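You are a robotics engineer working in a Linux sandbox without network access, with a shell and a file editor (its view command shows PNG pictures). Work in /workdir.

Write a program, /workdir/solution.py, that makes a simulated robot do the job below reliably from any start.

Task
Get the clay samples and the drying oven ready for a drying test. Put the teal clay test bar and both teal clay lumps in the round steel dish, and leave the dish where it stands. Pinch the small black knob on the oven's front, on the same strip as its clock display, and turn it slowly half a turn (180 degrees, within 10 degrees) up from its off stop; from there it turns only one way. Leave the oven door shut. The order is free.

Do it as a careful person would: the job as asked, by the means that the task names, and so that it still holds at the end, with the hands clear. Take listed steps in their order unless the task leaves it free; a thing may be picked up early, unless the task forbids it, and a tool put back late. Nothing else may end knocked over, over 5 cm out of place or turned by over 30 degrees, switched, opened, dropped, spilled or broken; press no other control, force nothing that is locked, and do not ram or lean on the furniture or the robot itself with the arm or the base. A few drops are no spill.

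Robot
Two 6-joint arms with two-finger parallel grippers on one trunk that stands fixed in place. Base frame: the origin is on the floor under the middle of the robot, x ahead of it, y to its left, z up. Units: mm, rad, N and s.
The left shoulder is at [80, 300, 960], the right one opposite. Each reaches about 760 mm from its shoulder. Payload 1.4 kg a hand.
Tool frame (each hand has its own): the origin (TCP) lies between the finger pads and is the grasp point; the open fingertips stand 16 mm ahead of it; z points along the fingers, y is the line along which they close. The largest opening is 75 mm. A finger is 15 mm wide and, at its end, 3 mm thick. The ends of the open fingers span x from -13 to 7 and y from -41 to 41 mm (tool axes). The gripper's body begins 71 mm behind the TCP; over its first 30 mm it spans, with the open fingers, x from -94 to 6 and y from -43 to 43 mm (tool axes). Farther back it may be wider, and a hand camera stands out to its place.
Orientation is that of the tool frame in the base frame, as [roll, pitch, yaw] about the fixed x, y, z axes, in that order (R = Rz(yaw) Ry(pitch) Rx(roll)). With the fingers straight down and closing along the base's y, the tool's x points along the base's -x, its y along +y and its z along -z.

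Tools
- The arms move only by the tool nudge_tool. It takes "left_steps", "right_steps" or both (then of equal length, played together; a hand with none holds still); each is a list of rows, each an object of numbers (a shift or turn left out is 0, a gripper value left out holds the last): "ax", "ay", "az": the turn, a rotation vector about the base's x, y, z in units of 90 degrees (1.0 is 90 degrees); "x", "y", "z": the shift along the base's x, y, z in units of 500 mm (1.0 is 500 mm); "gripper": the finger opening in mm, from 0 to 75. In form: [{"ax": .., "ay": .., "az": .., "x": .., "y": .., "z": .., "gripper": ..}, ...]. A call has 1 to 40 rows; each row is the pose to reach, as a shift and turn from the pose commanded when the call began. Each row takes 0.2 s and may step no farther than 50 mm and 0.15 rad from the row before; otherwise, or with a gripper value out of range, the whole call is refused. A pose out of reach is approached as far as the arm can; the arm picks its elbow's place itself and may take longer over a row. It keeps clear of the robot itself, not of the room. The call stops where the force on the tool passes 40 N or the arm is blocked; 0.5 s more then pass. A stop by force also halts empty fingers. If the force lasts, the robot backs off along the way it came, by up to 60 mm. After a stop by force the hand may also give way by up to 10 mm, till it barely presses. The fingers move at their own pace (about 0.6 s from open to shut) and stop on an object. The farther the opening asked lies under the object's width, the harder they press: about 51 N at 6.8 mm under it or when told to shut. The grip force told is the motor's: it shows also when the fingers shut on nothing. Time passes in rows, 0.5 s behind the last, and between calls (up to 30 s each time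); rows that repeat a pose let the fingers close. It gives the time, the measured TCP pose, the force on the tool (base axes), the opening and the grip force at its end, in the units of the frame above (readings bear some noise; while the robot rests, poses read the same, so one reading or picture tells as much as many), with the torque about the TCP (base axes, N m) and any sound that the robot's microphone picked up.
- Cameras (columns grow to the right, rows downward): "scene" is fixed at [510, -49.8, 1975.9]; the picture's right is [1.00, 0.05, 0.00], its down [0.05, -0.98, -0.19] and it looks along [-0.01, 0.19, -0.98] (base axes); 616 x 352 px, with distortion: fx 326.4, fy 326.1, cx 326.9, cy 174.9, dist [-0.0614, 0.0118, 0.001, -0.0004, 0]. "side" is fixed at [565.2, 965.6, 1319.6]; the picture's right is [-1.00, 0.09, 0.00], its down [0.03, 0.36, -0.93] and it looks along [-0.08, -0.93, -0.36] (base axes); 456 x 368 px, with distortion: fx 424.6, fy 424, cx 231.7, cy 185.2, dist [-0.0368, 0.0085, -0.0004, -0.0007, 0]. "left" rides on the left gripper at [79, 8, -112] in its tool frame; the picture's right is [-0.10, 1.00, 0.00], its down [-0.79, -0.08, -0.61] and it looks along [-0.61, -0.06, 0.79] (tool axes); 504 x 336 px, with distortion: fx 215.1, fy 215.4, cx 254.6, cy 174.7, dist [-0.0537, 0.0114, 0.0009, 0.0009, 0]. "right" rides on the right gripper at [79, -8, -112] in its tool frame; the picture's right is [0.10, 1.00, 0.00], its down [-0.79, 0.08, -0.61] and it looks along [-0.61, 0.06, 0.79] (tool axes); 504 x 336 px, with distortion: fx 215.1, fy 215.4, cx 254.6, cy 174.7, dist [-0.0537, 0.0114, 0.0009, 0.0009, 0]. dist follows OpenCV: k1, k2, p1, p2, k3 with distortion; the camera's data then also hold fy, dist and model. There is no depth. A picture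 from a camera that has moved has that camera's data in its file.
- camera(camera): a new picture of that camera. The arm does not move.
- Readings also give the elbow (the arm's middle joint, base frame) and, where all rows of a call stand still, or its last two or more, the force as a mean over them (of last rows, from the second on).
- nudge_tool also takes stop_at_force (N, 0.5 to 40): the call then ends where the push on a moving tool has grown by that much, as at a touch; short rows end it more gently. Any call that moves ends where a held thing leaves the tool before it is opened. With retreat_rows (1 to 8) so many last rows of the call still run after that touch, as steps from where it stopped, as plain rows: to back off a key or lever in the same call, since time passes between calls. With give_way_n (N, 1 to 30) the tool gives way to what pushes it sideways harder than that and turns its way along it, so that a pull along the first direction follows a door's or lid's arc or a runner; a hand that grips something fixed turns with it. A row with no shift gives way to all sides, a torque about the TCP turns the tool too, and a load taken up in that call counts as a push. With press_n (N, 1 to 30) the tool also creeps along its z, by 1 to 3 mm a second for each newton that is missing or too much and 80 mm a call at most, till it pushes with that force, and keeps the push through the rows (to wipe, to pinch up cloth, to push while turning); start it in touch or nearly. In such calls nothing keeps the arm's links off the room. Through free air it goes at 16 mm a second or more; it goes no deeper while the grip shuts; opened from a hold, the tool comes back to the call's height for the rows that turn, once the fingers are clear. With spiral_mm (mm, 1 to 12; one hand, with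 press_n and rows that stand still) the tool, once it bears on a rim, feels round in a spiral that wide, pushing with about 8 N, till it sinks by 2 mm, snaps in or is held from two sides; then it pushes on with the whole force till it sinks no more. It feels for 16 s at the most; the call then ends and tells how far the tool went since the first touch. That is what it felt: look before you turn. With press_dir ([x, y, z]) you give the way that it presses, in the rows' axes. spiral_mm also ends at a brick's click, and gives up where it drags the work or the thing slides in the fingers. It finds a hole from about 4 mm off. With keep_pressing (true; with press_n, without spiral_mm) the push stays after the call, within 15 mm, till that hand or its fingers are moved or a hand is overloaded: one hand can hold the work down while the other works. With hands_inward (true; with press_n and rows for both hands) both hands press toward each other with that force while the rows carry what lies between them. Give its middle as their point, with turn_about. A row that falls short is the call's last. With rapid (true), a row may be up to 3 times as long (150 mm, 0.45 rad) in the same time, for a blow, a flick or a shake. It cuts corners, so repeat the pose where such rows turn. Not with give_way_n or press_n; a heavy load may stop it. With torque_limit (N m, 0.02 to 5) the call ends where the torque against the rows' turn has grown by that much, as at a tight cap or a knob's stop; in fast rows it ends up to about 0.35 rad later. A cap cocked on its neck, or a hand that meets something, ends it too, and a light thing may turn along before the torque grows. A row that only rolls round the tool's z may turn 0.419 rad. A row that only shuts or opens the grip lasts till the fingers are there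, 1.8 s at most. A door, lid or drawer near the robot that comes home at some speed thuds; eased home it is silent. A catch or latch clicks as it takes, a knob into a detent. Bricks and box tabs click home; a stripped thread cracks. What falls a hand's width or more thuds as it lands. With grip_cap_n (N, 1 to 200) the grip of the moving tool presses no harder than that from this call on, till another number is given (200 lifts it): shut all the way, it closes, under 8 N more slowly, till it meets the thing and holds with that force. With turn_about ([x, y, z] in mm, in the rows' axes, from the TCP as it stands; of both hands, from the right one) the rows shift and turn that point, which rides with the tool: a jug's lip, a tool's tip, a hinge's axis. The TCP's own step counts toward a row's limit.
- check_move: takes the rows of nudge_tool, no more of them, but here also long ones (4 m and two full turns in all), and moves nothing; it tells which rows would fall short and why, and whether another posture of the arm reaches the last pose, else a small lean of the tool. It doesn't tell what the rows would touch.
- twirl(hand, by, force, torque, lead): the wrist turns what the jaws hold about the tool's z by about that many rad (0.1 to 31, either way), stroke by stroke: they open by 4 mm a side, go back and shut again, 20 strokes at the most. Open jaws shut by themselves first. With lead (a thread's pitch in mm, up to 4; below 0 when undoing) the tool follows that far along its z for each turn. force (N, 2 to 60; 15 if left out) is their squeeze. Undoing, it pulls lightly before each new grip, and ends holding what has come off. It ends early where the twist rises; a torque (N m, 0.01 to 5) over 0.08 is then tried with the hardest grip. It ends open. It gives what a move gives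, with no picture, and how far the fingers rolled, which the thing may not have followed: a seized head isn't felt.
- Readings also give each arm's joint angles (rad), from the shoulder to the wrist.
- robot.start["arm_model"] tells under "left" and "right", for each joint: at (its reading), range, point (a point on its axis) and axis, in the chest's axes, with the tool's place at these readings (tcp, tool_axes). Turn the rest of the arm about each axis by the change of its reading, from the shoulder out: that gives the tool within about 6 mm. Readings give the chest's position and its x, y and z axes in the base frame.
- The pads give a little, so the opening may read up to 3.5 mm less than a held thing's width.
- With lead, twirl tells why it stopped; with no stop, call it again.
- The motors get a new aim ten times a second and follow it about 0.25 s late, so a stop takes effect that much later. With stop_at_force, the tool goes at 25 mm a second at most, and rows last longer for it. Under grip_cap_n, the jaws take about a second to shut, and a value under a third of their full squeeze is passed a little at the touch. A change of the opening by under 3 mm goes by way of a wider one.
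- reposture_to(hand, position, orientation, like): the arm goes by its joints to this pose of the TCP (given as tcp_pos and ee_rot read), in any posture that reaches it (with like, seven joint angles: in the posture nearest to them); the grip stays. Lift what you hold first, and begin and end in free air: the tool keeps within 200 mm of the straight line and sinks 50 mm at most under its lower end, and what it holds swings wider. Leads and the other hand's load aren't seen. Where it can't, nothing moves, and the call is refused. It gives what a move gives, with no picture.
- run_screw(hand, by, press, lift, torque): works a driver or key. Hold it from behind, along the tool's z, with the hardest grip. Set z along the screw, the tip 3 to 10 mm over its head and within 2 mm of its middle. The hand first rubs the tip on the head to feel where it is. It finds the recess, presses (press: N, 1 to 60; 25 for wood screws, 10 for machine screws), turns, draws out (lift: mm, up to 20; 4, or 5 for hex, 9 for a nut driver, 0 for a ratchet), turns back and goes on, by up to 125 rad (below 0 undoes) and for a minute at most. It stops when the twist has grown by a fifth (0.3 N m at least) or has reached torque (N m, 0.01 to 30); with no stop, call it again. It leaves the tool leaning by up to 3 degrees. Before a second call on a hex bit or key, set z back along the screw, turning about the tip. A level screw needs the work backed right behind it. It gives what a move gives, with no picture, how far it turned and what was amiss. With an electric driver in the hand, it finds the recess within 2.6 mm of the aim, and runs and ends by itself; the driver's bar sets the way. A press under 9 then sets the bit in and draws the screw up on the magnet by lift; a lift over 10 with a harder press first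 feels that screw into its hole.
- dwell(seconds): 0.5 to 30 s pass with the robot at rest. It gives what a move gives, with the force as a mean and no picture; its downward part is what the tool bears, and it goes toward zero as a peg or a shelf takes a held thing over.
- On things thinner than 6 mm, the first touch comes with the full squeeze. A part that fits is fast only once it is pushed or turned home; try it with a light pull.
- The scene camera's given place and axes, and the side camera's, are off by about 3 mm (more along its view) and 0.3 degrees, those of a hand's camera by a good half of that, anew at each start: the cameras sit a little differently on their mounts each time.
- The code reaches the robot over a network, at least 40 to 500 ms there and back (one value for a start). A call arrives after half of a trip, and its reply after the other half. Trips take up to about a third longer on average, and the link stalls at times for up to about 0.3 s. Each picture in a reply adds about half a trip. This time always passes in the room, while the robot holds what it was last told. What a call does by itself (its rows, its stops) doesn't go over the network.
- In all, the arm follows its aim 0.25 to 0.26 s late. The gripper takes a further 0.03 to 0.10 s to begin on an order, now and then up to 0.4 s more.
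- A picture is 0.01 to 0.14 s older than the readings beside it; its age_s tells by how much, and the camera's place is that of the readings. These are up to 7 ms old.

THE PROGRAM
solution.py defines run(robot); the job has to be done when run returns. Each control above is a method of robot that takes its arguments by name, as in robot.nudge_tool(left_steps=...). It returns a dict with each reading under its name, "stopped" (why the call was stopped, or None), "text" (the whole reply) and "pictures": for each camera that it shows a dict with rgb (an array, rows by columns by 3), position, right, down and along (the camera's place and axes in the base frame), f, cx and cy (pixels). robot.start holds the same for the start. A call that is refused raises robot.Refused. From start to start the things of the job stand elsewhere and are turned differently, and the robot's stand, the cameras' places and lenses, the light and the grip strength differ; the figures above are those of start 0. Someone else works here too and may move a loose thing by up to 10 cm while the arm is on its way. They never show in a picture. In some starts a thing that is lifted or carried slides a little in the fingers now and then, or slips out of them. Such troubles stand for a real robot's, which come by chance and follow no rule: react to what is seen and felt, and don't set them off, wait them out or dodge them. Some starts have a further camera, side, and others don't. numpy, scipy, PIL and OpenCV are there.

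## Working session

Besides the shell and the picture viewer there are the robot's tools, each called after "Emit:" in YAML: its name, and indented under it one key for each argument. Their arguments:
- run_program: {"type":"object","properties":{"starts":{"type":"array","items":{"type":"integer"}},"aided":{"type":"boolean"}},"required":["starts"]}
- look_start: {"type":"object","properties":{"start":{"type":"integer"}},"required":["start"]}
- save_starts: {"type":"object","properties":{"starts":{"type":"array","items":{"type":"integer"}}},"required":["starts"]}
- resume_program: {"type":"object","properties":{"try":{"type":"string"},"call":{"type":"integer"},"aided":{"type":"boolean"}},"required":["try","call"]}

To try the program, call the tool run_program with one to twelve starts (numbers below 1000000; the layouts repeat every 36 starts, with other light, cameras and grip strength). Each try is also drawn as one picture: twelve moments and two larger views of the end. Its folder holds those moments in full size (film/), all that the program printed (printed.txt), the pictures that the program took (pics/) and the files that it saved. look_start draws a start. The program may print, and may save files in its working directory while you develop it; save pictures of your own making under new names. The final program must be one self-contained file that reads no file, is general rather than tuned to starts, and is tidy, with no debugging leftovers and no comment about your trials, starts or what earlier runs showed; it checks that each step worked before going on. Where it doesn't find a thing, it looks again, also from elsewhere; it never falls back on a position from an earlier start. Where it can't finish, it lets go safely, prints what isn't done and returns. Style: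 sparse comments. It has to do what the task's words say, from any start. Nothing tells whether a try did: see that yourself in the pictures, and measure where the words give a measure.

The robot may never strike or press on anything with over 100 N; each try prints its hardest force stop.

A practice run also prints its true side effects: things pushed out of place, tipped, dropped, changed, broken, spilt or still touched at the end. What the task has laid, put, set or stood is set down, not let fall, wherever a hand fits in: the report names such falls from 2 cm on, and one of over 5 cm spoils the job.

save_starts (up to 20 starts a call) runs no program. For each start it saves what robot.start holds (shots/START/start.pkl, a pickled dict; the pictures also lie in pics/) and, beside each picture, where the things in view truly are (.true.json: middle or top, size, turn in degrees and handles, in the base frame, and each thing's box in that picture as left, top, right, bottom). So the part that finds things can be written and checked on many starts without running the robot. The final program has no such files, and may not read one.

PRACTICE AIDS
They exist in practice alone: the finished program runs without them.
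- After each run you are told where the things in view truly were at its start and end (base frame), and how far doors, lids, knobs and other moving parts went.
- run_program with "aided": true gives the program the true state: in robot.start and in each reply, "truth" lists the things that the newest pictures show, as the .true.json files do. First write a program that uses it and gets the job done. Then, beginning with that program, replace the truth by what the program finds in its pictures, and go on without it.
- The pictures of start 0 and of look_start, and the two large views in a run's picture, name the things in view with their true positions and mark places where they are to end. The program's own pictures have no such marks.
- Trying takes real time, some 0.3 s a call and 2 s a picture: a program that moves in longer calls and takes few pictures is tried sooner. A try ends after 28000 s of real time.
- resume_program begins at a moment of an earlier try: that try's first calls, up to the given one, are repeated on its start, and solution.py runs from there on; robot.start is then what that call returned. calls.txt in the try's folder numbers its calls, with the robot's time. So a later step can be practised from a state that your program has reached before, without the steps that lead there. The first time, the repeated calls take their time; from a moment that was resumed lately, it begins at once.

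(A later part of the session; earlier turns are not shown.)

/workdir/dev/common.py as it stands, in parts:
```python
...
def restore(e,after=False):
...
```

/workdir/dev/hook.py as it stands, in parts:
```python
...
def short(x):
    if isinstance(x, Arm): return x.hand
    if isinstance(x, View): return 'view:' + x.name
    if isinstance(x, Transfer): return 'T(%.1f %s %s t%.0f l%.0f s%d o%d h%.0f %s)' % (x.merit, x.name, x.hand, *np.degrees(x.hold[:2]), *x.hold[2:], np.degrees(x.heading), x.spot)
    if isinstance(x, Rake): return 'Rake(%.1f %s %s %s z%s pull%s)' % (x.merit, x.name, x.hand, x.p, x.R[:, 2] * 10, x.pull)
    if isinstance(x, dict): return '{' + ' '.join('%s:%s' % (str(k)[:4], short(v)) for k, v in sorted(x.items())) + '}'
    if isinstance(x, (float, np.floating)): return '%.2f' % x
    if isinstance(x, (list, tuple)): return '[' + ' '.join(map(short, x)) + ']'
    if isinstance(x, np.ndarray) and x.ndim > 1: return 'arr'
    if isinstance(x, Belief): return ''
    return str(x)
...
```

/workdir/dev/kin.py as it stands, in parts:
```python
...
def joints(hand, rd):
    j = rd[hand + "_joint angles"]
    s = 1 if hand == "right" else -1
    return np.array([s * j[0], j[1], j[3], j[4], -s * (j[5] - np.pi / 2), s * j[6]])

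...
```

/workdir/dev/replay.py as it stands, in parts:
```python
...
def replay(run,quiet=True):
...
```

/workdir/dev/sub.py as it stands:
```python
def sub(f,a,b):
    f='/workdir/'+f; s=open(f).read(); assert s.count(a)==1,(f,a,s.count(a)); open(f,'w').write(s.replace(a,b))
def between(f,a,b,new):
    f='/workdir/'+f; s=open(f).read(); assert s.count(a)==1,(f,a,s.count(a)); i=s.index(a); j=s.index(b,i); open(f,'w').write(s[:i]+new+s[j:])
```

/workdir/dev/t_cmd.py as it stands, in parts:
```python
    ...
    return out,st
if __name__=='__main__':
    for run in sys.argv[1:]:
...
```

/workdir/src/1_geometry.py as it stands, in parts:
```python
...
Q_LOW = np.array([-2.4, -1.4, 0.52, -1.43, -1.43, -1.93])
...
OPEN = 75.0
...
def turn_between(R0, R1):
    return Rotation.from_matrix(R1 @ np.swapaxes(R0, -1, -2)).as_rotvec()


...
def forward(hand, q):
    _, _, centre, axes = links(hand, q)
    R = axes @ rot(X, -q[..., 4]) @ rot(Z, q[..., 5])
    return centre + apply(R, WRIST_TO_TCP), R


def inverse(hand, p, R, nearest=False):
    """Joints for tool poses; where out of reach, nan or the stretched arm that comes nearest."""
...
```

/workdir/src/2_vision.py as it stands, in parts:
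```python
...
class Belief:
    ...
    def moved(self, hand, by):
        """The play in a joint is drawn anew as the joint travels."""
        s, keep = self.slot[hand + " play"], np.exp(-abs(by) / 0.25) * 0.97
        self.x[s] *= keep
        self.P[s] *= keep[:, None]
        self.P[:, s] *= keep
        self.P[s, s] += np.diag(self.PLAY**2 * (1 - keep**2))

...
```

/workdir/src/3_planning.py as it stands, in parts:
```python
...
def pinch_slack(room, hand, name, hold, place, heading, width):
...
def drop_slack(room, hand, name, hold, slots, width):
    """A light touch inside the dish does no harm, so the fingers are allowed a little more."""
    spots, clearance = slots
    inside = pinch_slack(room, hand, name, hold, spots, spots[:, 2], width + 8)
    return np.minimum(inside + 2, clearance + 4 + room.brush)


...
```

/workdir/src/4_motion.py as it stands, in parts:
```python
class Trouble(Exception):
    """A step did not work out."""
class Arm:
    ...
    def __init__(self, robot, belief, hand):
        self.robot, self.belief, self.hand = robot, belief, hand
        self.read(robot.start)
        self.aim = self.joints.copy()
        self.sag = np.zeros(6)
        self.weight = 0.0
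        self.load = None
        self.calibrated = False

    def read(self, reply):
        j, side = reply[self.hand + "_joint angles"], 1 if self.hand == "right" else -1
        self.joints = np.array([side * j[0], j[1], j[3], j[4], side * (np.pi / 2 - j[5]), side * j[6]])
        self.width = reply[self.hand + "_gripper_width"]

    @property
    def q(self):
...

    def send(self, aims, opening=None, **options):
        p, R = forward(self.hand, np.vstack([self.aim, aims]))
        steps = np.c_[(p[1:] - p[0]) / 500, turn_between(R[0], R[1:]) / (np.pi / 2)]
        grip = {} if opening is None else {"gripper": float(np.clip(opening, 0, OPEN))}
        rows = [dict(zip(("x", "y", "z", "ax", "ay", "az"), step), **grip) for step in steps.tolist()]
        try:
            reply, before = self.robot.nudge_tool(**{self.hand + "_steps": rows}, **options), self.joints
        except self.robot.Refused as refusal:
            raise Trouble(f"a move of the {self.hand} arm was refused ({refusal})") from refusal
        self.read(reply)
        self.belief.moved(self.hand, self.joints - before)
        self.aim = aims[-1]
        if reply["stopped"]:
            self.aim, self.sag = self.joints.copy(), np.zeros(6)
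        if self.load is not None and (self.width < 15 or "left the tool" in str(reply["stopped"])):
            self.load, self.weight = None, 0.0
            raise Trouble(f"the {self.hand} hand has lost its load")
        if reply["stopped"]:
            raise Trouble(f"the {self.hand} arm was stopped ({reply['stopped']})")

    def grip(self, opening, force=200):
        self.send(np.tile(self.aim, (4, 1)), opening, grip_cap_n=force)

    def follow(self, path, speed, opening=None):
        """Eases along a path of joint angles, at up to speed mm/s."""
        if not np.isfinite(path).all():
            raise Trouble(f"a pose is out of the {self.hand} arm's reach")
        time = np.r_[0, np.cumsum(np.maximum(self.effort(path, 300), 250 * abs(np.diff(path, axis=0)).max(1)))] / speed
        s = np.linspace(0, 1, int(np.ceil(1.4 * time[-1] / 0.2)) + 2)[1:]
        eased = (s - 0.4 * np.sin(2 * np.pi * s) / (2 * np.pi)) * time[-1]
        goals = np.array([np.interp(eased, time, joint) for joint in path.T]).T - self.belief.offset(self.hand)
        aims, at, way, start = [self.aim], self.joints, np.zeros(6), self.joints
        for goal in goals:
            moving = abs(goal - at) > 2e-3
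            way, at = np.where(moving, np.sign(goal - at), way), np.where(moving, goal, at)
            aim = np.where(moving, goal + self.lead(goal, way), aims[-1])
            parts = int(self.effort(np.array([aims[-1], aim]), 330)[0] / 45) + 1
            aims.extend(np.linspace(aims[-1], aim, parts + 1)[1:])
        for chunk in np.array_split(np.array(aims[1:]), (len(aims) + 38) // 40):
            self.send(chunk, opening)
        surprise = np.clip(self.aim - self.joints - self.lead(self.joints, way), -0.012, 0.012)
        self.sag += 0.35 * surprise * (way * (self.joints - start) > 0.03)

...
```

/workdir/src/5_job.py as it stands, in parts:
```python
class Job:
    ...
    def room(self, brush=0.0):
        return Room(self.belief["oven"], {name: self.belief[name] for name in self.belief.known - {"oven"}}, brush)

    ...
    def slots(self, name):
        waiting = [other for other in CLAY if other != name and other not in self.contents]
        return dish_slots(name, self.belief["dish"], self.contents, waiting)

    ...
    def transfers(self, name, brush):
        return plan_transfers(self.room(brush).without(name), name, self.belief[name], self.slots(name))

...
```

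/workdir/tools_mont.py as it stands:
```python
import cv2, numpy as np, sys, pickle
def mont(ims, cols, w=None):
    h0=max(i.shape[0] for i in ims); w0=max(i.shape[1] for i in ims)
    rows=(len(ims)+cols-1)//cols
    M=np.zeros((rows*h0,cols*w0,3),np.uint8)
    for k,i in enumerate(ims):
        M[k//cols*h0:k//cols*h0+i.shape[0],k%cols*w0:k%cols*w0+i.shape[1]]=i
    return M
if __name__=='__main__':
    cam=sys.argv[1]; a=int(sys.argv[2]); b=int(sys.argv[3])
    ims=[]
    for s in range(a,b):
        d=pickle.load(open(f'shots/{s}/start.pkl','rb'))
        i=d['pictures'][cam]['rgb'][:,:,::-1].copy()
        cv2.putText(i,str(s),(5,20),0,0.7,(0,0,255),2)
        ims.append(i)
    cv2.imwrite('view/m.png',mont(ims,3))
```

Emit:
run_program:
  starts: [13]
  aided: true

```text
start 13: the program ran to its end; ended at 39 s after 26 calls; force stops 0; side effects: none; picture: runs/018_start13/film.png
truly, at the start (base frame, mm): clay test bar middle [567.0, 109.0, 912.0], turned 178.0 degrees; steel parts dish middle [574.0, -164.0, 921.0], turned 150.0 degrees; clay lump middle [604.0, 29.0, 909.0], turned -29.0 degrees; clay lump middle [683.0, 295.0, 910.0], turned 130.0 degrees; drying oven heat dial middle [704.0, -240.0, 972.0], turned to 0.0 degrees (shut 0.0, open 270.0); bench scale tare button middle [776.0, 420.0, 964.0], slid to -0.0 (shut 0.0, open 2.0)
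truly, at the end (base frame, mm): clay test bar middle [567.0, 109.0, 912.0], turned 178.0 degrees; steel parts dish middle [574.0, -164.0, 921.0], turned 150.0 degrees; clay lump middle [604.0, 29.0, 909.0], turned -29.0 degrees; clay lump middle [683.0, 295.0, 910.0], turned 130.0 degrees; drying oven heat dial middle [704.0, -240.0, 972.0], turned to 0.0 degrees (shut 0.0, open 270.0); drying oven door middle [721.0, -83.0, 1255.0], turned to 0.0 degrees (shut 0.0, open 110.0)
truly, parts that move: drying oven heat dial turns from 0 (shut) to 270 (open) degrees: 0 at the start, 0 to 0 on the way, 0 at the end; bench scale tare button slides from 0 (shut) to 2 (open) mm: -0 at the start, -0 to -0 on the way, -0 at the end; drying oven door turns from 0 (shut) to 110 (open) degrees: 0 at the start, 0 to 0 on the way, 0 at the end
before 9.8 tcp [392.7, 299.2, 1059.8] j [ -0.1 -31.7 131.9  14.6   0.   -0.1] aim-j [-0.  -0.3  0.3 -0.6 -0.3 -0.1] None [] 75.0
after 10.5 tcp [392.7, 299.4, 1059.7] j [ -0.1 -31.7 131.9  14.6   0.   -0.1] aim-j [ 0.   0.  -0.1  0.   0.   0. ] None [] 75.0
before 18.7 tcp [-17.5, 731.7, 1022.7] j [100.1  10.1  90.2  39.8   0.3  -0.3] aim-j [ 0.1  0.6 -0.6  0.4 -0.1  0.2] None [] 75.0
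after 19.5 tcp [-17.3, 731.8, 1022.5] j [100.   10.1  90.2  39.8   0.3  -0.3] aim-j [0.1 0.  0.  0.  0.  0.1] None [] 75.0
before 22.9 tcp [-44.4, 897.6, 1103.1] j [99.9 40.3 39.7 40.4 -0.2  0.1] aim-j [ 0.2  0.6 -0.2 -0.2 -0.   0.1] None [] 75.0
after 23.6 tcp [-43.9, 897.7, 1103.1] j [99.9 40.4 39.6 40.5 -0.2  0.1] aim-j [ 0.  -0.1  0.1 -0.1  0.1  0. ] None [] 75.0
before 26.0 tcp [-43.6, 893.4, 1121.2] j [99.8 44.7 26.8 49.5  0.2  0.1] aim-j [ 0.1  1.1 -1.2  0.8  0.1  0. ] None [] 75.0
after 26.8 tcp [-43.6, 894.4, 1119.0] j [99.8 44.7 27.3 49.   0.2  0.1] aim-j [ 0.1  0.  -0.5  0.5  0.   0. ] None [] 75.0
before 29.0 tcp [-46.1, 905.0, 1121.8] j [99.9 48.3 21.2 49.6  0.1  0.1] aim-j [ 0.2  0.6 -1.8  0.8 -0.4  0. ] None [] 75.0
after 29.8 tcp [-45.4, 904.5, 1131.7] j [99.9 49.1 18.1 50.9  0.1  0.1] aim-j [ 0.  -0.7  2.  -1.  -0.1  0. ] None [] 75.0
far 30.6 tcp [-45.6, 905.2, 1128.0] j [99.9 49.1 18.7 50.6  0.1  0.1] aim-j [ 0.  -0.7  1.4 -0.7 -0.1  0. ] None [('left hand out of reach, approached as far as the arm can', 'row 1 (row 1: the arm is stretched; short by 9.0 mm and 0.0 rad)')] 75.0
nil 31.8 tcp [-45.2, 905.1, 1129.8] j [99.8 49.1 18.4 50.6  0.1  0.1] aim-j [ 0.1 -0.7  1.7 -0.7 -0.1  0. ] None [] 75.0
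before 32.8 tcp [-45.2, 905.1, 1129.8] j [99.8 49.1 18.4 50.6  0.1  0.1] aim-j [ 0.1 -0.7  1.7 -0.7 -0.1  0. ] None [] 75.0
after 33.6 tcp [-44.9, 905.1, 1130.1] j [99.8 49.1 18.3 50.6  0.1  0.1] aim-j [0.  0.  0.1 0.  0.  0. ] None [] 75.0
before 34.7 tcp [-44.9, 905.1, 1130.0] j [99.8 49.1 18.3 50.6  0.1  0.1] aim-j [0.  0.  0.1 0.  0.  0. ] None [] 75.0
after 35.6 tcp [-43.8, 902.5, 1133.6] j [99.7 42.6 30.9 43.2  0.2  0.1] aim-j [ 0.1 -0.4 -1.1  0.5 -0.1  0. ] None [] 75.0
end 39.4 tcp [-17.2, 731.3, 1025.7] j [100.1   9.8  90.   39.9   0.1   0.2] aim-j [ 0.  -0.5  0.2 -0.1 -0.4 -0.1] None [] 75.0
```

```bash
cd /workdir && grep -n -A12 -B8 '#92 t' runs/016_start19/trace.txt | cut -c1-220 | head -40; sed -n 236,268p runs/016_start11/trace.txt | cut -c1-240
```

```text
156-      #85 t144 l rows 2 tcp [631.6 237.4 935.6] F [1.9 0.1 0.5] w 70.3 0.1  
157-      #86 t146 l rows 2 tcp [633.6 241.3 927.9] F [-6.6  0.1 -1.9] w 70.3 0.0  
158-      #87 t147 l rows 2 tcp [639.9 237.9 922.6] F [ 3.7 -0.7  1.2] w 70.3 0.0  
159-      #88 t148 l rows 2 tcp [641.  239.6 917.7] F [-7.2  1.  -1.4] w 70.3 0.0  
160-      #89 t149 l rows 3 tcp [640.  237.9 917.9] F [ 5.8 -0.2  0.6] w 70.3 0.0  
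161-   #89 approach([642.2 244.9 918.9] arr 2.00) -> 2.61 err [ 0.  -1.2 -2.3] sag [-0.  -0.2  0.1 -0.2  0.1  0.1]
162-      #90 t151 l rows 3 tcp [640.4 239.2 917. ] F [ 1.5 -0.7  4.3] w 70.3 0.1  
163-      #91 t152 l rows 2 tcp [640.3 238.4 917.8] F [-2.9  1.7 -1.4] w 70.3 0.0  
164:      #92 t155 l rows 4 tcp [640.7 240.5 917.6] F [-0.8 -0.5  0.7] w 22.7 0.0  
165-      #93 t156 l rows 4 tcp [642.1 240.6 935.7] F [-7.1  0.7 -1.1] w 0.0 19.3  
166-#93 t156 let_go(left)
167-      #94 t159 l rows 4 tcp [642.2 239.9 936.2] F [ 2.5 -0.9  0.5] w 10.1 0.0  
168-      #95 t161 l rows 6 tcp [621.7 239.8 972.6] F [ 7.6 -1.5  1.1] w 10.1 0.1  
169-Setback: the left hand has lost its load.
170-#95 t161 survey()
171-      #96 t164 l rows 14 tcp [ 392.5  297.  1057.3] F [ 1.5 -0.3  3.4] w 10.1 0.1  
172-   #97 find_dish( view:scene) -> [0.84 [671.5 -80.8   0.    0.    0. ]] 
173-   #97 observe(view:scene) -> {bar:1.00 dish:0.97 oven:0.99 seco:0.86} 
174-   #97 find_clay( view:scene) -> {firs:[694.4 245.2   0.    0.    0. ]} 
175-   #97 observe(view:scene) -> {bar:1.00 dish:0.97 firs:1.00 oven:0.99 seco:0.86} 
176-   #97 survey() -> None {bar:[676.  -80.2  30.1  13.    0. ] dish:[672.2 -79.9   0.    0.    0. ] firs:[695.3 246.1   0.2   0.    0. ] oven:[ 771.  -288.     0.2    0.     0. ] seco:[635.7 -56.9 -30.   13.    0. ]} i
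   #119 approach([ 512.4 -153.7  930.5] arr 2.50) -> 26.45 err [ 1.  -2.4 26.3] sag [-0.1 -0.1 -0.3 -0.2  0.1  0.2]
      #120 t174 l rows 10 tcp [ 513.2 -155.6  984.4] F [ 0.5 -0.4  0.1] w 35.3 25.6  
         held lump [-4.4  0.8 -8. ] tilt 26 z 970.0
   #121 observe(view:left) -> {bar:1.00 dish:0.72 oven:0.81} off [ 0.2  1.1 -1.5  2.2  0.2 -4.2] tcp [-1.8  2.1 -7.5]
      #122 t176 l rows 2 tcp [ 516.4 -155.9  980. ] F [-3.6  4.6 -1.9] w 35.3 25.1  
         held lump [-4.5 -1.  -7.4] tilt 26 z 965.0
      #123 t177 l rows 3 tcp [ 516.6 -156.7  971.5] F [-3.   3.8  0.1] w 35.3 25.9  
         held lump [-4.4 -2.6 -6.4] tilt 27 z 957.0
      #124 t178 l rows 3 tcp [ 517.1 -160.3  963.6] F [ 4.7 -5.   3.2] w 35.3 25.5  
         held lump [-4.2  0.2 -7.9] tilt 26 z 949.0
      #125 t179 l rows 3 tcp [ 518.  -158.2  964.2] F [ 1.1 -2.  -0.8] w 35.3 25.5  
         held lump [-4.8 -1.8 -9.1] tilt 26 z 949.0
      #126 t180 l rows 2 tcp [ 517.  -157.4  964.3] F [ 11.  -12.2   3.7] w 35.3 25.9  
         held lump [-4.8 -1.6 -8.5] tilt 26 z 949.0
      #127 t181 l rows 3 tcp [ 519.1 -158.7  962.8] F [ 1.2 -1.6  3. ] w 35.3 25.7  
         held lump [-4.7 -2.8 -6.1] tilt 25 z 949.0
      #128 t182 l rows 3 tcp [ 518.1 -161.9  962.1] F [ 3.8 -3.9  6.1] w 35.3 25.8  
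         held lump [-4.4  0.1 -7.8] tilt 24 z 948.0
      #129 t184 l rows 3 tcp [ 519.4 -160.6  961.5] F [ 4.7 -5.8  7.9] w 35.3 25.9  
         held lump [-4.6 -2.  -6.2] tilt 24 z 948.0
   #129 approach([ 513.4 -154.   930.5] arr 2.50) -> 24.79 err [ 4.6 -4.7 23.7] sag [-0.1 -0.1 -0.2 -0.3  0.1  0.2]
      #130 t191 l rows 35 tcp [671.8 331.4 934.8] F [-5.2 -0.4 -1. ] w 35.3 25.6  
         held lump [-3.4 -5.6 -4.2] tilt 26 z 925.0
#130 t191 let_go(left)
      #131 t192 l rows 2 tcp [673.2 331.6 928.9] F [ 2.1 -0.5  1.7] w 35.3 25.3  
         held lump [-2.8 -4.5 -4.3] tilt 26 z 919.0
      #132 t193 l rows 2 tcp [672.3 332.1 921.4] F [ 0.6 -0.8  3. ] w 35.3 24.6  
         held lump [-2.8 -4.3 -4.1] tilt 26 z 912.0
   #132 approach([670.4 331.6 914.6] arr 3) -> 1.72 err [ 0.4 -0.3  1.5] sag [-0.1 -0.1 -0.2 -0.3  0.1  0. ]
      #133 t194 l rows 4 tcp [673.  332.1 921.3] F [ 0.3 -0.2  1.7] w 45.5 0.1  
      #134 t197 l rows 8 tcp [638.8 331.1 980.7] F [ 7.1 -0.1  0.7] w 45.5 0.1  
Setback: the second lump cannot be set down.
#134 t197 survey()
```

```bash
cd /workdir && grep -n -E 'survey\(\) ->|TRUE|pick\(.*\)$|set_down.*\)$|approach|Setback' runs/016_start11/trace.txt | cut -c1-300 | sed -n 1,75p
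```

```text
9:   #4 survey() -> None {bar:[565.5 129.7 125.7   0.    0. ] dish:[ 564.1 -164.     0.     0.     0. ] firs:[544.1 236.5  -0.1   0.    0. ] oven:[ 718.1 -291.9   -0.1    0.     0. ] seco:[674.2 330.4  -0.1   0.    0. ]} in []
10:      TRUE bar[563.0, 131.0, 912.0, -55.0, 0] dish[561.0, -162.0, 921.0, -72.0, 0] lump0[542.0, 237.0, 909.0, 95.0, 22] lump1[673.0, 333.0, 910.0, 78.0, 26]
20:#8 t16 pick(left T(5.8 bar left t45 l0 s0 o56 h306 [573.4 -31.7   0.    0.    0. ]))
28:   #15 approach([562.9 132.8 918.9] arr 2.00) -> 1.93 err [-0.3  1.4  1.2] sag [ 0.   0.  -0.1 -0.  -0.1  0.1]
33:      TRUE bar[562.0, 132.0, 921.0, -55.0, 1] dish[561.0, -162.0, 921.0, -72.0, 0] lump0[542.0, 237.0, 909.0, 95.0, 22] lump1[673.0, 333.0, 910.0, 78.0, 26]
34:#17 t28 set_down(left T(5.8 bar left t45 l0 s0 o56 h306 [573.4 -31.7   0.    0.    0. ]))
46:   #23 approach([567.  -31.7 920.3] arr 2.50) -> 3.27 err [ 2.  -0.7  2. ] sag [-0.  -0.1  0.  -0.4  0.2  0.1]
48:      TRUE bar[573.0, -34.0, 914.0, 0.0, 1] dish[561.0, -162.0, 921.0, -72.0, 0] lump0[542.0, 237.0, 909.0, 95.0, 22] lump1[673.0, 333.0, 910.0, 78.0, 26]
58:   #27 survey() -> None {bar:[574.6 -34.7  -0.4   0.    0. ] dish:[ 563.5 -164.3    0.     0.     0. ] firs:[543.9 236.6  -0.1   0.    0. ] oven:[ 717.2 -292.4   -0.1    0.     0. ] seco:[673.9 330.8  -0.1   0.    0. ]} in []
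59:      TRUE bar[572.0, -33.0, 912.0, 0.0, 0] dish[561.0, -162.0, 921.0, -72.0, 0] lump0[542.0, 237.0, 909.0, 95.0, 22] lump1[673.0, 333.0, 910.0, 78.0, 26]
69:#31 t53 pick(right T(15.7 bar right t38 l0 s0 o56 h-0 None))
77:   #38 approach([569.5 -34.8 919.7] arr 2.00) -> 1.61 err [0.8 0.7 1. ] sag [ 0.  -0.2  0.2 -0.  -0.1  0.1]
82:      TRUE bar[572.0, -31.0, 922.0, 0.0, 1] dish[561.0, -162.0, 921.0, -72.0, 0] lump0[542.0, 237.0, 909.0, 95.0, 22] lump1[673.0, 333.0, 910.0, 78.0, 26]
83:#40 t64 set_down(right T(15.7 bar right t38 l0 s0 o56 h-0 None))
98:   #48 approach([ 556.8 -178.2  934. ] arr 2.50) -> 1.74 err [-0.9 -0.9  0.4] sag [-0.  -0.1 -0.  -0.3 -0.  -0.1]
100:      TRUE bar[558.0, -176.0, 928.0, 1.0, 1] dish[561.0, -162.0, 921.0, -72.0, 0] lump0[542.0, 237.0, 909.0, 95.0, 22] lump1[673.0, 333.0, 910.0, 78.0, 26]
110:   #52 survey() -> None {bar:[ 559.8 -178.3   -0.2   13.     0. ] dish:[ 562.5 -164.7    0.     0.     0. ] firs:[543.3 236.9  -0.2   0.    0. ] oven:[ 716.4 -292.9   -0.2    0.     0. ] seco:[674.  331.2  -0.2   0.    0. ]} in [bar]
111:      TRUE bar[558.0, -176.0, 926.0, 0.0, 0] dish[561.0, -162.0, 921.0, -72.0, 0] lump0[542.0, 237.0, 909.0, 95.0, 22] lump1[673.0, 333.0, 910.0, 78.0, 26]
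112:#52 t78 pick(left T(8.2 first lump left t51 l0 s-2 o70 h0 None))
121:   #60 approach([535.1 233.8 917.5] arr 2.00) -> 1.57 err [-0.9  0.4 -1. ] sag [-0.1  0.  -0.  -0.1  0.1  0.1]
128:      TRUE bar[558.0, -176.0, 926.0, 0.0, 0] dish[561.0, -162.0, 921.0, -72.0, 0] lump0[540.0, 234.0, 920.0, 95.0, 22] lump1[673.0, 333.0, 910.0, 78.0, 26]
129:#64 t95 set_down(left T(8.2 first lump left t51 l0 s-2 o70 h0 None))
164:   #82 approach([ 545.5 -132.6  930.5] arr 2.50) -> 4.37 err [ 1.9 -2.   3.4] sag [-0.2  0.2 -0.3  0.1  0.1  0.2]
166:      TRUE bar[559.0, -179.0, 926.0, 2.0, 0] dish[561.0, -162.0, 921.0, -72.0, 0] lump0[551.0, -137.0, 925.0, 65.0, 22] lump1[673.0, 333.0, 910.0, 78.0, 26]
176:   #86 survey() -> None {bar:[ 559.9 -185.4   -3.9   13.     0. ] dish:[ 561.5 -164.9    0.     0.     0. ] firs:[ 552.4 -139.7  -30.    13.     0. ] oven:[ 716.6 -292.7   -0.1    0.     0. ] seco:[674.3 331.7  -0.1   0.    0. ]} in [bar first lump]
177:      TRUE bar[558.0, -183.0, 926.0, -4.0, 0] dish[560.0, -162.0, 921.0, -74.0, 0] lump0[551.0, -139.0, 923.0, 63.0, 22] lump1[673.0, 333.0, 910.0, 78.0, 26]
178:#86 t127 pick(left T(2.1 second lump left t51 l0 s-2 o70 h0 None))
187:   #94 approach([669.6 330.7 917.5] arr 2.00) -> 1.92 err [-0.1  0.6  1.8] sag [-0.1 -0.  -0.2  0.   0.1  0.1]
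194:      TRUE bar[558.0, -183.0, 926.0, -4.0, 0] dish[560.0, -162.0, 921.0, -74.0, 0] lump0[551.0, -139.0, 923.0, 63.0, 22] lump1[667.0, 330.0, 919.0, 65.0, 26]
195:#98 t143 set_down(left T(2.1 second lump left t51 l0 s-2 o70 h0 None))
214:   #108 approach([ 513.7 -151.8  930.5] arr 2.50) -> 26.86 err [ 1.3 -2.9 26.6] sag [-0.1 -0.1 -0.2 -0.2  0.1  0.2]
236:   #119 approach([ 512.4 -153.7  930.5] arr 2.50) -> 26.45 err [ 1.  -2.4 26.3] sag [-0.1 -0.1 -0.3 -0.2  0.1  0.2]
256:   #129 approach([ 513.4 -154.   930.5] arr 2.50) -> 24.79 err [ 4.6 -4.7 23.7] sag [-0.1 -0.1 -0.2 -0.3  0.1  0.2]
264:   #132 approach([670.4 331.6 914.6] arr 3) -> 1.72 err [ 0.4 -0.3  1.5] sag [-0.1 -0.1 -0.2 -0.3  0.1  0. ]
267:Setback: the second lump cannot be set down.
274:   #136 survey() -> None {bar:[ 560.7 -185.    -3.6   13.     0. ] dish:[ 561.6 -164.9    0.     0.     0. ] firs:[ 552.3 -140.2  -30.    13.     0. ] oven:[ 716.6 -292.5   -0.1    0.     0. ] seco:[668.3 326.1  -0.1   0.    0. ]} in [bar first lump]
275:      TRUE bar[558.0, -183.0, 926.0, -4.0, 0] dish[560.0, -162.0, 921.0, -74.0, 0] lump0[551.0, -139.0, 923.0, 63.0, 22] lump1[668.0, 326.0, 910.0, 64.0, 26]
276:#136 t200 pick(left T(2.3 second lump left t51 l0 s-2 o70 h0 None))
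285:   #144 approach([664.  324.6 917.5] arr 2.00) -> 1.73 err [0.5 0.4 1.4] sag [-0.  -0.1  0.1  0.  -0.1  0. ]
292:      TRUE bar[558.0, -183.0, 926.0, -4.0, 0] dish[560.0, -162.0, 921.0, -74.0, 0] lump0[551.0, -139.0, 923.0, 63.0, 22] lump1[665.0, 325.0, 919.0, 63.0, 27]
293:#148 t216 set_down(left T(2.3 second lump left t51 l0 s-2 o70 h0 None))
316:   #160 approach([ 513.5 -153.   930.5] arr 2.50) -> 26.66 err [ 6.4 -5.2 24.9] sag [-0.  -0.1  0.  -0.3 -0.   0.1]
338:   #171 approach([ 512.7 -153.   930.5] arr 2.50) -> 26.62 err [ 0.  -2.2 26.5] sag [-0.   0.  -0.2 -0.1 -0.   0.1]
364:   #184 approach([ 513.9 -153.6  930.5] arr 2.50) -> 25.08 err [ 5.2 -4.2 24. ] sag [-0.  -0.2  0.  -0.3 -0.   0.1]
372:   #187 approach([661.3 323.2 914.7] arr 3) -> 0.78 err [0.5 0.3 0.5] sag [-0.1 -0.2  0.  -0.3  0.1  0.1]
375:Setback: the second lump cannot be set down.
382:   #191 survey() -> None {bar:[ 560.4 -185.1   -3.1   13.     0. ] dish:[ 561.5 -164.8    0.     0.     0. ] firs:[ 552.3 -140.4  -30.    13.     0. ] oven:[ 716.5 -292.5   -0.2    0.     0. ] seco:[664.5 319.8  -0.2   0.    0. ]} in [bar first lump]
383:      TRUE bar[558.0, -183.0, 926.0, -4.0, 0] dish[560.0, -162.0, 921.0, -73.0, 0] lump0[551.0, -139.0, 923.0, 63.0, 22] lump1[664.0, 320.0, 910.0, 59.0, 26]
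384:#191 t282 pick(left T(2.5 second lump left t51 l0 s-2 o70 h0 None))
394:   #200 approach([659.7 318.3 917.5] arr 2.00) -> 1.54 err [ 1.1 -0.4  0.7] sag [ 0.  -0.2  0.4 -0.4 -0.1  0.2]
401:      TRUE bar[558.0, -183.0, 926.0, -4.0, 0] dish[560.0, -162.0, 921.0, -73.0, 0] lump0[551.0, -139.0, 923.0, 63.0, 22] lump1[661.0, 319.0, 919.0, 58.0, 27]
402:#204 t300 set_down(left T(2.5 second lump left t51 l0 s-2 o70 h0 None))
419:   #213 approach([ 513.8 -153.5  930.5] arr 2.50) -> 28.15 err [ 2.1 -2.6 27.9] sag [-0.  -0.2  0.3 -0.6 -0.1  0.2]
439:   #223 approach([ 512.6 -153.8  930.5] arr 2.50) -> 25.53 err [ 4.8 -4.8 24.4] sag [-0.  -0.4  0.5 -0.8 -0.1  0.2]
441:      TRUE bar[558.0, -183.0, 926.0, -3.0, 0] dish[560.0, -163.0, 921.0, -73.0, 0] lump0[551.0, -139.0, 923.0, 63.0, 22] lump1[521.0, -159.0, 950.0, 20.0, 30]
451:   #227 survey() -> None {bar:[ 560.2 -184.5   -4.3   13.     0. ] dish:[ 561.6 -164.6    0.     0.     0. ] firs:[ 554.8 -140.9  -30.    13.     0. ] oven:[ 716.4 -292.3   -0.2    0.     0. ] seco:[ 514.6 -159.    -0.2   13.     0. ]} in [bar first lump second lump]
452:      TRUE bar[558.0, -183.0, 926.0, -3.0, 0] dish[560.0, -163.0, 921.0, -73.0, 0] lump0[554.0, -139.0, 923.0, 67.0, 22] lump1[522.0, -151.0, 932.0, 13.0, 47]
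466:   #237 approach([ 694.5 -289.8  975.9] arr 2.50) -> 2.60 err [-2.1 -0.2 -0.8] sag [-0.  -0.  -0.2 -0.  -0.1 -0. ]
482:   #251 approach([ 694.7 -289.9  975.9] arr 2.50) -> 3.02 err [-2.7 -0.2 -0.2] sag [-0.  -0.1  0.  -0.2  0.   0.2]
498:   #265 approach([ 694.7 -289.9  975.9] arr 2.50) -> 4.17 err [-2.7  1.5 -2.4] sag [ 0.1 -0.1  0.1 -0.1 -0.1  0.2]
512:   #272 survey() -> None {bar:[ 560.5 -184.4   -4.4   13.     0. ] dish:[ 562.1 -165.     0.     0.     0. ] firs:[ 555.2 -140.9  -30.    13.     0. ] oven:[ 717.  -292.4   -0.1    0.     0. ] seco:[ 513.7 -151.7   -0.2   13.     0. ]} in [bar first lump second lump]
513:      TRUE bar[558.0, -183.0, 926.0, -3.0, 0] dish[560.0, -163.0, 921.0, -73.0, 0] lump0[554.0, -139.0, 923.0, 67.0, 22] lump1[522.0, -151.0, 932.0, 13.0, 47]
```

View /workdir/runs/016_start11/film.png

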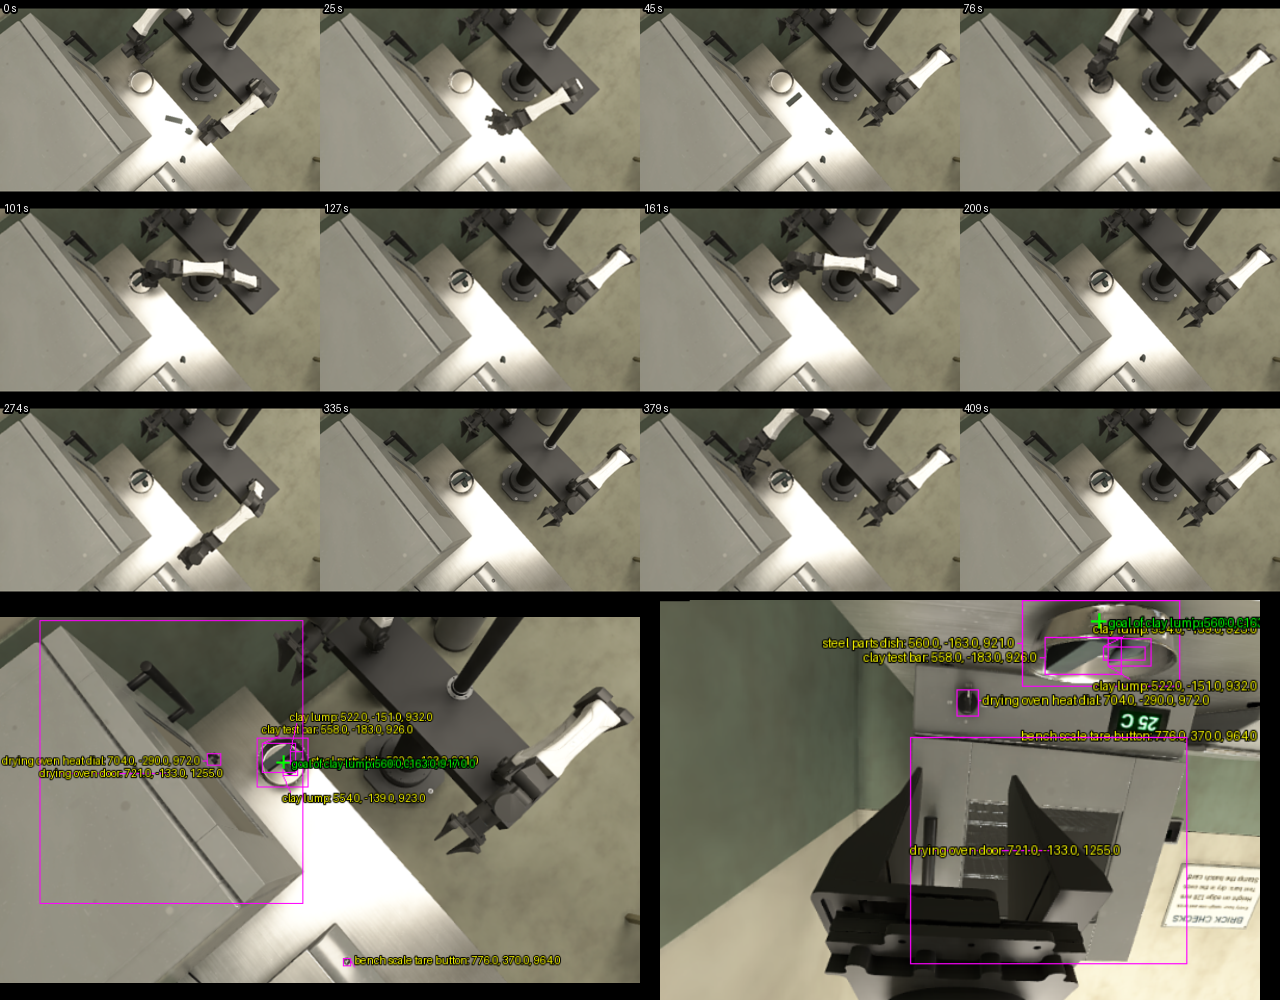

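```bash
cd /workdir/dev && cat > t_state.py <<'P'
from common import *
def job_at(run,n):
    O=replay(run); e=[e for e in O if e['n']<=n][-1]; b,v=restore(e,True)
    j=Job.__new__(Job); j.belief=b; j.rng=np.random.default_rng(1); j.setbacks=j.rakes=0; j.doubted=[]
    return j
def T(x): return 'T(%.1f %s %s t%.0f l%.0f s%d o%d h%.0f %s)' % (x.merit, x.name, x.hand, *np.degrees(x.hold[:2]), *x.hold[2:], np.degrees(x.heading), x.spot)
if __name__=='__main__':
    j=job_at(sys.argv[1],int(sys.argv[2]))
    print({n:j.belief[n] for n in j.belief.known})
    for name in j.clay:
        if name in j.contents: continue
        s=j.slots(name); print(name,[(tuple(a[:2].round()),round(b,1)) for a,b in zip(s[0][::24],s[1][::24])])
        for p in j.transfers(name,0)[:8]: print(T(p))
P
python3 t_state.py 016_start11 86 | sed 's/np.float64//g'
```

```text
{'second lump': array([674.25, 331.65,  -0.  ,   0.  ,   0.  ]), 'bar': array([ 559.86, -185.42,   -0.07,   13.  ,    0.  ]), 'dish': array([ 561.45, -164.95,    0.  ,    0.  ,    0.  ]), 'first lump': array([ 552.37, -139.72,   -0.52,   13.  ,    0.  ]), 'oven': array([ 716.63, -292.65,   -0.  ,    0.  ,    0.  ])}
second lump [(((597.0), (-145.0)), (3.4)), (((597.0), (-149.0)), (2.9)), (((601.0), (-149.0)), (1.9)), (((597.0), (-141.0)), (1.7)), (((601.0), (-145.0)), (0.3)), (((593.0), (-149.0)), (0.1)), (((593.0), (-133.0)), (-0.4)), (((593.0), (-145.0)), (-0.6)), (((605.0), (-153.0)), (-0.6)), (((597.0), (-137.0)), (-0.6)), (((601.0), (-153.0)), (-0.8)), (((593.0), (-137.0)), (-0.8)), (((593.0), (-141.0)), (-0.9)), (((597.0), (-153.0)), (-1.0)), (((593.0), (-153.0)), (-1.3)), (((589.0), (-153.0)), (-2.6)), (((589.0), (-129.0)), (-3.4)), (((589.0), (-149.0)), (-3.8)), (((589.0), (-133.0)), (-4.3)), (((605.0), (-157.0)), (-4.5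)), (((589.0), (-145.0)), (-4.6)), (((601.0), (-157.0)), (-4.8)), (((589.0), (-137.0)), (-4.8)), (((589.0), (-141.0)), (-4.9)), (((597.0), (-157.0)), (-5.0)), (((593.0), (-157.0)), (-5.3)), (((589.0), (-157.0)), (-5.6)), (((585.0), (-157.0)), (-5.8)), (((585.0), (-153.0)), (-6.4)), (((517.0), (-153.0)), (-6.5)), (((585.0), (-129.0)), (-7.2)), (((585.0), (-149.0)), (-7.7)), (((581.0), (-157.0)), (-8.2)), (((585.0), (-133.0)), (-8.2)), (((521.0), (-153.0)), (-8.4)), (((605.0), (-161.0)), (-8.5)), (((585.0), (-145.0)), (-8.5)), (((601.0), (-161.0)), (-8.8)), (((585.0), (-137.0)), (-8.8)), (((585.0), (-141.0)), (-8.9))]
T(2.1 second lump left t51 l0 s-2 o70 h0 None)
T(0.8 second lump left t38 l0 s-2 o70 h0 [572.38   7.71   0.     0.     0.  ])
T(0.5 second lump left t45 l0 s-2 o70 h0 [572.38   7.71   0.     0.     0.  ])
T(-0.2 second lump left t51 l0 s-2 o70 h0 [572.38   7.71   0.     0.     0.  ])
T(-0.4 second lump left t51 l0 s-2 o58 h0 None)
T(-1.7 second lump left t38 l0 s-2 o58 h0 [572.38   7.71   0.     0.     0.  ])
T(-2.0 second lump left t45 l0 s-2 o58 h0 [572.38   7.71   0.     0.     0.  ])
T(-2.7 second lump left t51 l0 s-2 o58 h0 [572.38   7.71   0.     0.     0.  ])
```

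```bash
cd /workdir/dev && cat > t_moved.py <<'P'
import pickle,glob,sys,numpy as np
for d in sorted(glob.glob('/workdir/runs/*/log.pkl')):
    if len(sys.argv)>1 and not any(d[14:].startswith(a) for a in sys.argv[1:]): continue
    try: L=pickle.load(open(d,'rb'))
    except Exception: continue
    last={}; tcp=None
    for i,l in enumerate(L):
        rd=l[-1]; prev=tcp
        if 'left_tcp_pos' in rd: tcp=np.array([rd['left_tcp_pos'],rd['right_tcp_pos']])
        T=[t for t in rd.get('truth') or [] if t['name'][:4] in('clay','stee')]
        for name in {t['name'] for t in T}:
            now=[np.array(t['centre']) for t in T if t['name']==name]
            if 'lump' in name and len(now)<2: continue
            if name in last:
                for a,b in zip(last[name][0],now):
                    if np.linalg.norm(a-b)>12 and np.linalg.norm(last[name][1]-a,axis=1).min()>45 and np.linalg.norm(tcp-b,axis=1).min()>45: print(d[14:27],i,name,a,b,'tcp dist',np.linalg.norm(last[name][1]-a,axis=1).min().round(),np.linalg.norm(tcp-b,axis=1).min().round())
            last[name]=now,tcp
P
python3 t_moved.py
```

```text
012_start6/lo 24 clay test bar [663.  61. 915.] [644.  45. 962.] tcp dist 47.0 49.0
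012_start6/lo 25 clay test bar [644.  45. 962.] [ 565. -123.  963.] tcp dist 49.0 48.0
012_start6/lo 29 clay test bar [ 562. -123.  961.] [ 565. -125.  946.] tcp dist 47.0 45.0
014_start30/l 110 clay test bar [711. 105. 916.] [704. 108. 926.] tcp dist 45.0 46.0
014_start30/l 111 clay test bar [704. 108. 926.] [688. 132. 959.] tcp dist 46.0 49.0
014_start30/l 112 clay test bar [688. 132. 959.] [607. -53. 957.] tcp dist 49.0 53.0
014_start30/l 115 clay test bar [611. -52. 965.] [614. -55. 978.] tcp dist 53.0 53.0
014_start30/l 116 clay test bar [614. -55. 978.] [609. -51. 961.] tcp dist 53.0 52.0
014_start30/l 123 clay test bar [636. -58. 926.] [644. -54. 916.] tcp dist 51.0 52.0
015_start30/l 198 clay lump [352.  92.  82.] [155.  49.  59.] tcp dist 940.0 1031.0
016_start15/l 64 clay test bar [586. -76. 927.] [577. -84. 926.] tcp dist 45.0 52.0
```

```bash
cd /workdir && python3 - <<'P'
import sys; sys.path.insert(0,'/workdir/dev')
from sub import *
f='src/4_motion.py'
sub(f,'''        self.read(robot.start)
        self.aim = self.joints.copy()
        self.sag = np.zeros(6)
        self.weight = 0.0
        self.load = None
        self.calibrated = False

    def read(self, reply):
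        j, side = reply[self.hand + "_joint angles"], 1 if self.hand == "right" else -1
''','''        self.sag = np.zeros(6)
        self.weight = 0.0
        self.load = None
        self.calibrated = False
        self.read(robot.start)
        self.anchor()

    def read(self, reply):
        self.reading = j = reply[self.hand + "_joint angles"]
        side = 1 if self.hand == "right" else -1
''')
between(f,'    def send(self','    def grip(self','''    def bent(self, joints):
        """Keeps the elbow from full stretch, where one more millimetre would throw it straight."""
        nearest = inverse(self.hand, *forward(self.hand, joints), nearest=True)
        return np.where(joints[..., 2:3] < Q_LOW[2], nearest, joints)

    def anchor(self):
        """Rows count from the last command: this commands the pose in which the arm stands."""
        self.aim = self.bent(self.joints)
        p, R = forward(self.hand, self.aim)
        with suppress(self.robot.Refused):
            self.read(self.robot.reposture_to(hand=self.hand, position=p.tolist(), like=self.reading,
                                              orientation=Rotation.from_matrix(R).as_euler("xyz").tolist()))

    def send(self, aims, opening=None, **options):
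        """Plays joint aims as rows; False if the robot found one of them out of reach."""
        aims = self.bent(aims)
        p, R = forward(self.hand, np.vstack([self.aim, aims]))
        steps = np.c_[(p[1:] - p[0]) / 500, turn_between(R[0], R[1:]) / (np.pi / 2)]
        grip = {} if opening is None else {"gripper": float(np.clip(opening, 0, OPEN))}
        rows = [dict(zip(("x", "y", "z", "ax", "ay", "az"), step), **grip) for step in steps.tolist()]
        try:
            reply, before = self.robot.nudge_tool(**{self.hand + "_steps": rows}, **options), self.joints
        except self.robot.Refused as refusal:
            raise Trouble(f"a move of the {self.hand} arm was refused ({refusal})") from refusal
        self.read(reply)
        self.belief.moved(self.hand, self.joints - before)
        self.aim = self.joints if reply["stopped"] else aims[-1]
        reached = not any("out of reach" in key for key in reply)
        if not reached:
            self.anchor()
        if self.load is not None and (self.width < 15 or "left the tool" in str(reply["stopped"])):
            self.load, self.weight = None, 0.0
            raise Trouble(f"the {self.hand} hand has lost its load")
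        if reply["stopped"]:
            raise Trouble(f"the {self.hand} arm was stopped ({reply['stopped']})")
        return reached

''')
sub(f,'''            self.send(chunk, opening)
''','''            if not self.send(chunk, opening):
                raise Trouble(f"the {self.hand} arm fell short")
''')
sub('src/3_planning.py','''    """A light touch inside the dish does no harm, so the fingers are allowed a little more."""
    spots, clearance = slots
    inside = pinch_slack(room, hand, name, hold, spots, spots[:, 2], width + 8)
    return np.minimum(inside + 2, clearance + 4 + room.brush)
''','''    """A light touch of the fingers does no harm in the dish; a tighter place than need be does."""
    spots, clearance = slots
    spare = clearance - min(clearance.max(), 0)
    inside = pinch_slack(room, hand, name, hold, spots, spots[:, 2], width + 8)
    return np.minimum(inside + 2, np.minimum(spare, 2 * spare) + 4 + room.brush)
''')
P
cd dev; python3 t_state.py 016_start11 86 | tail -8; time python3 t_plan.py | tail -40 | cut -c1-200
```

```text
T(0.8 second lump left t38 l0 s-2 o70 h0 [572.38   7.71   0.     0.     0.  ])
T(0.5 second lump left t45 l0 s-2 o70 h0 [572.38   7.71   0.     0.     0.  ])
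T(-0.2 second lump left t51 l0 s-2 o70 h0 [572.38   7.71   0.     0.     0.  ])
T(-1.7 second lump left t38 l0 s-2 o58 h0 [572.38   7.71   0.     0.     0.  ])
T(-2.0 second lump left t45 l0 s-2 o58 h0 [572.38   7.71   0.     0.     0.  ])
T(-2.7 second lump left t51 l0 s-2 o58 h0 [572.38   7.71   0.     0.     0.  ])
T(-3.8 second lump left t51 l0 s-2 o70 h0 None)
T(-6.3 second lump left t51 l0 s-2 o58 h0 None)Traceback (most recent call last):
  File "/workdir/dev/t_plan.py", line 29, in <module>
    j=mkjob(s); t=time.time(); out=simulate(j)
  File "/workdir/dev/t_plan.py", line 6, in mkjob
    d,T=shot(s); W=truth_places(T); f=Fake(); f.start=d; j=Job(f)
                                                           ~~~^^^
  File "SRC", line 1140, in __init__
  File "SRC", line 1002, in __init__
  File "SRC", line 1039, in anchor
AttributeError: 'Fake' object has no attribute 'reposture_to'

real	0m0.336s
user	0m0.508s
sys	0m0.036s
```

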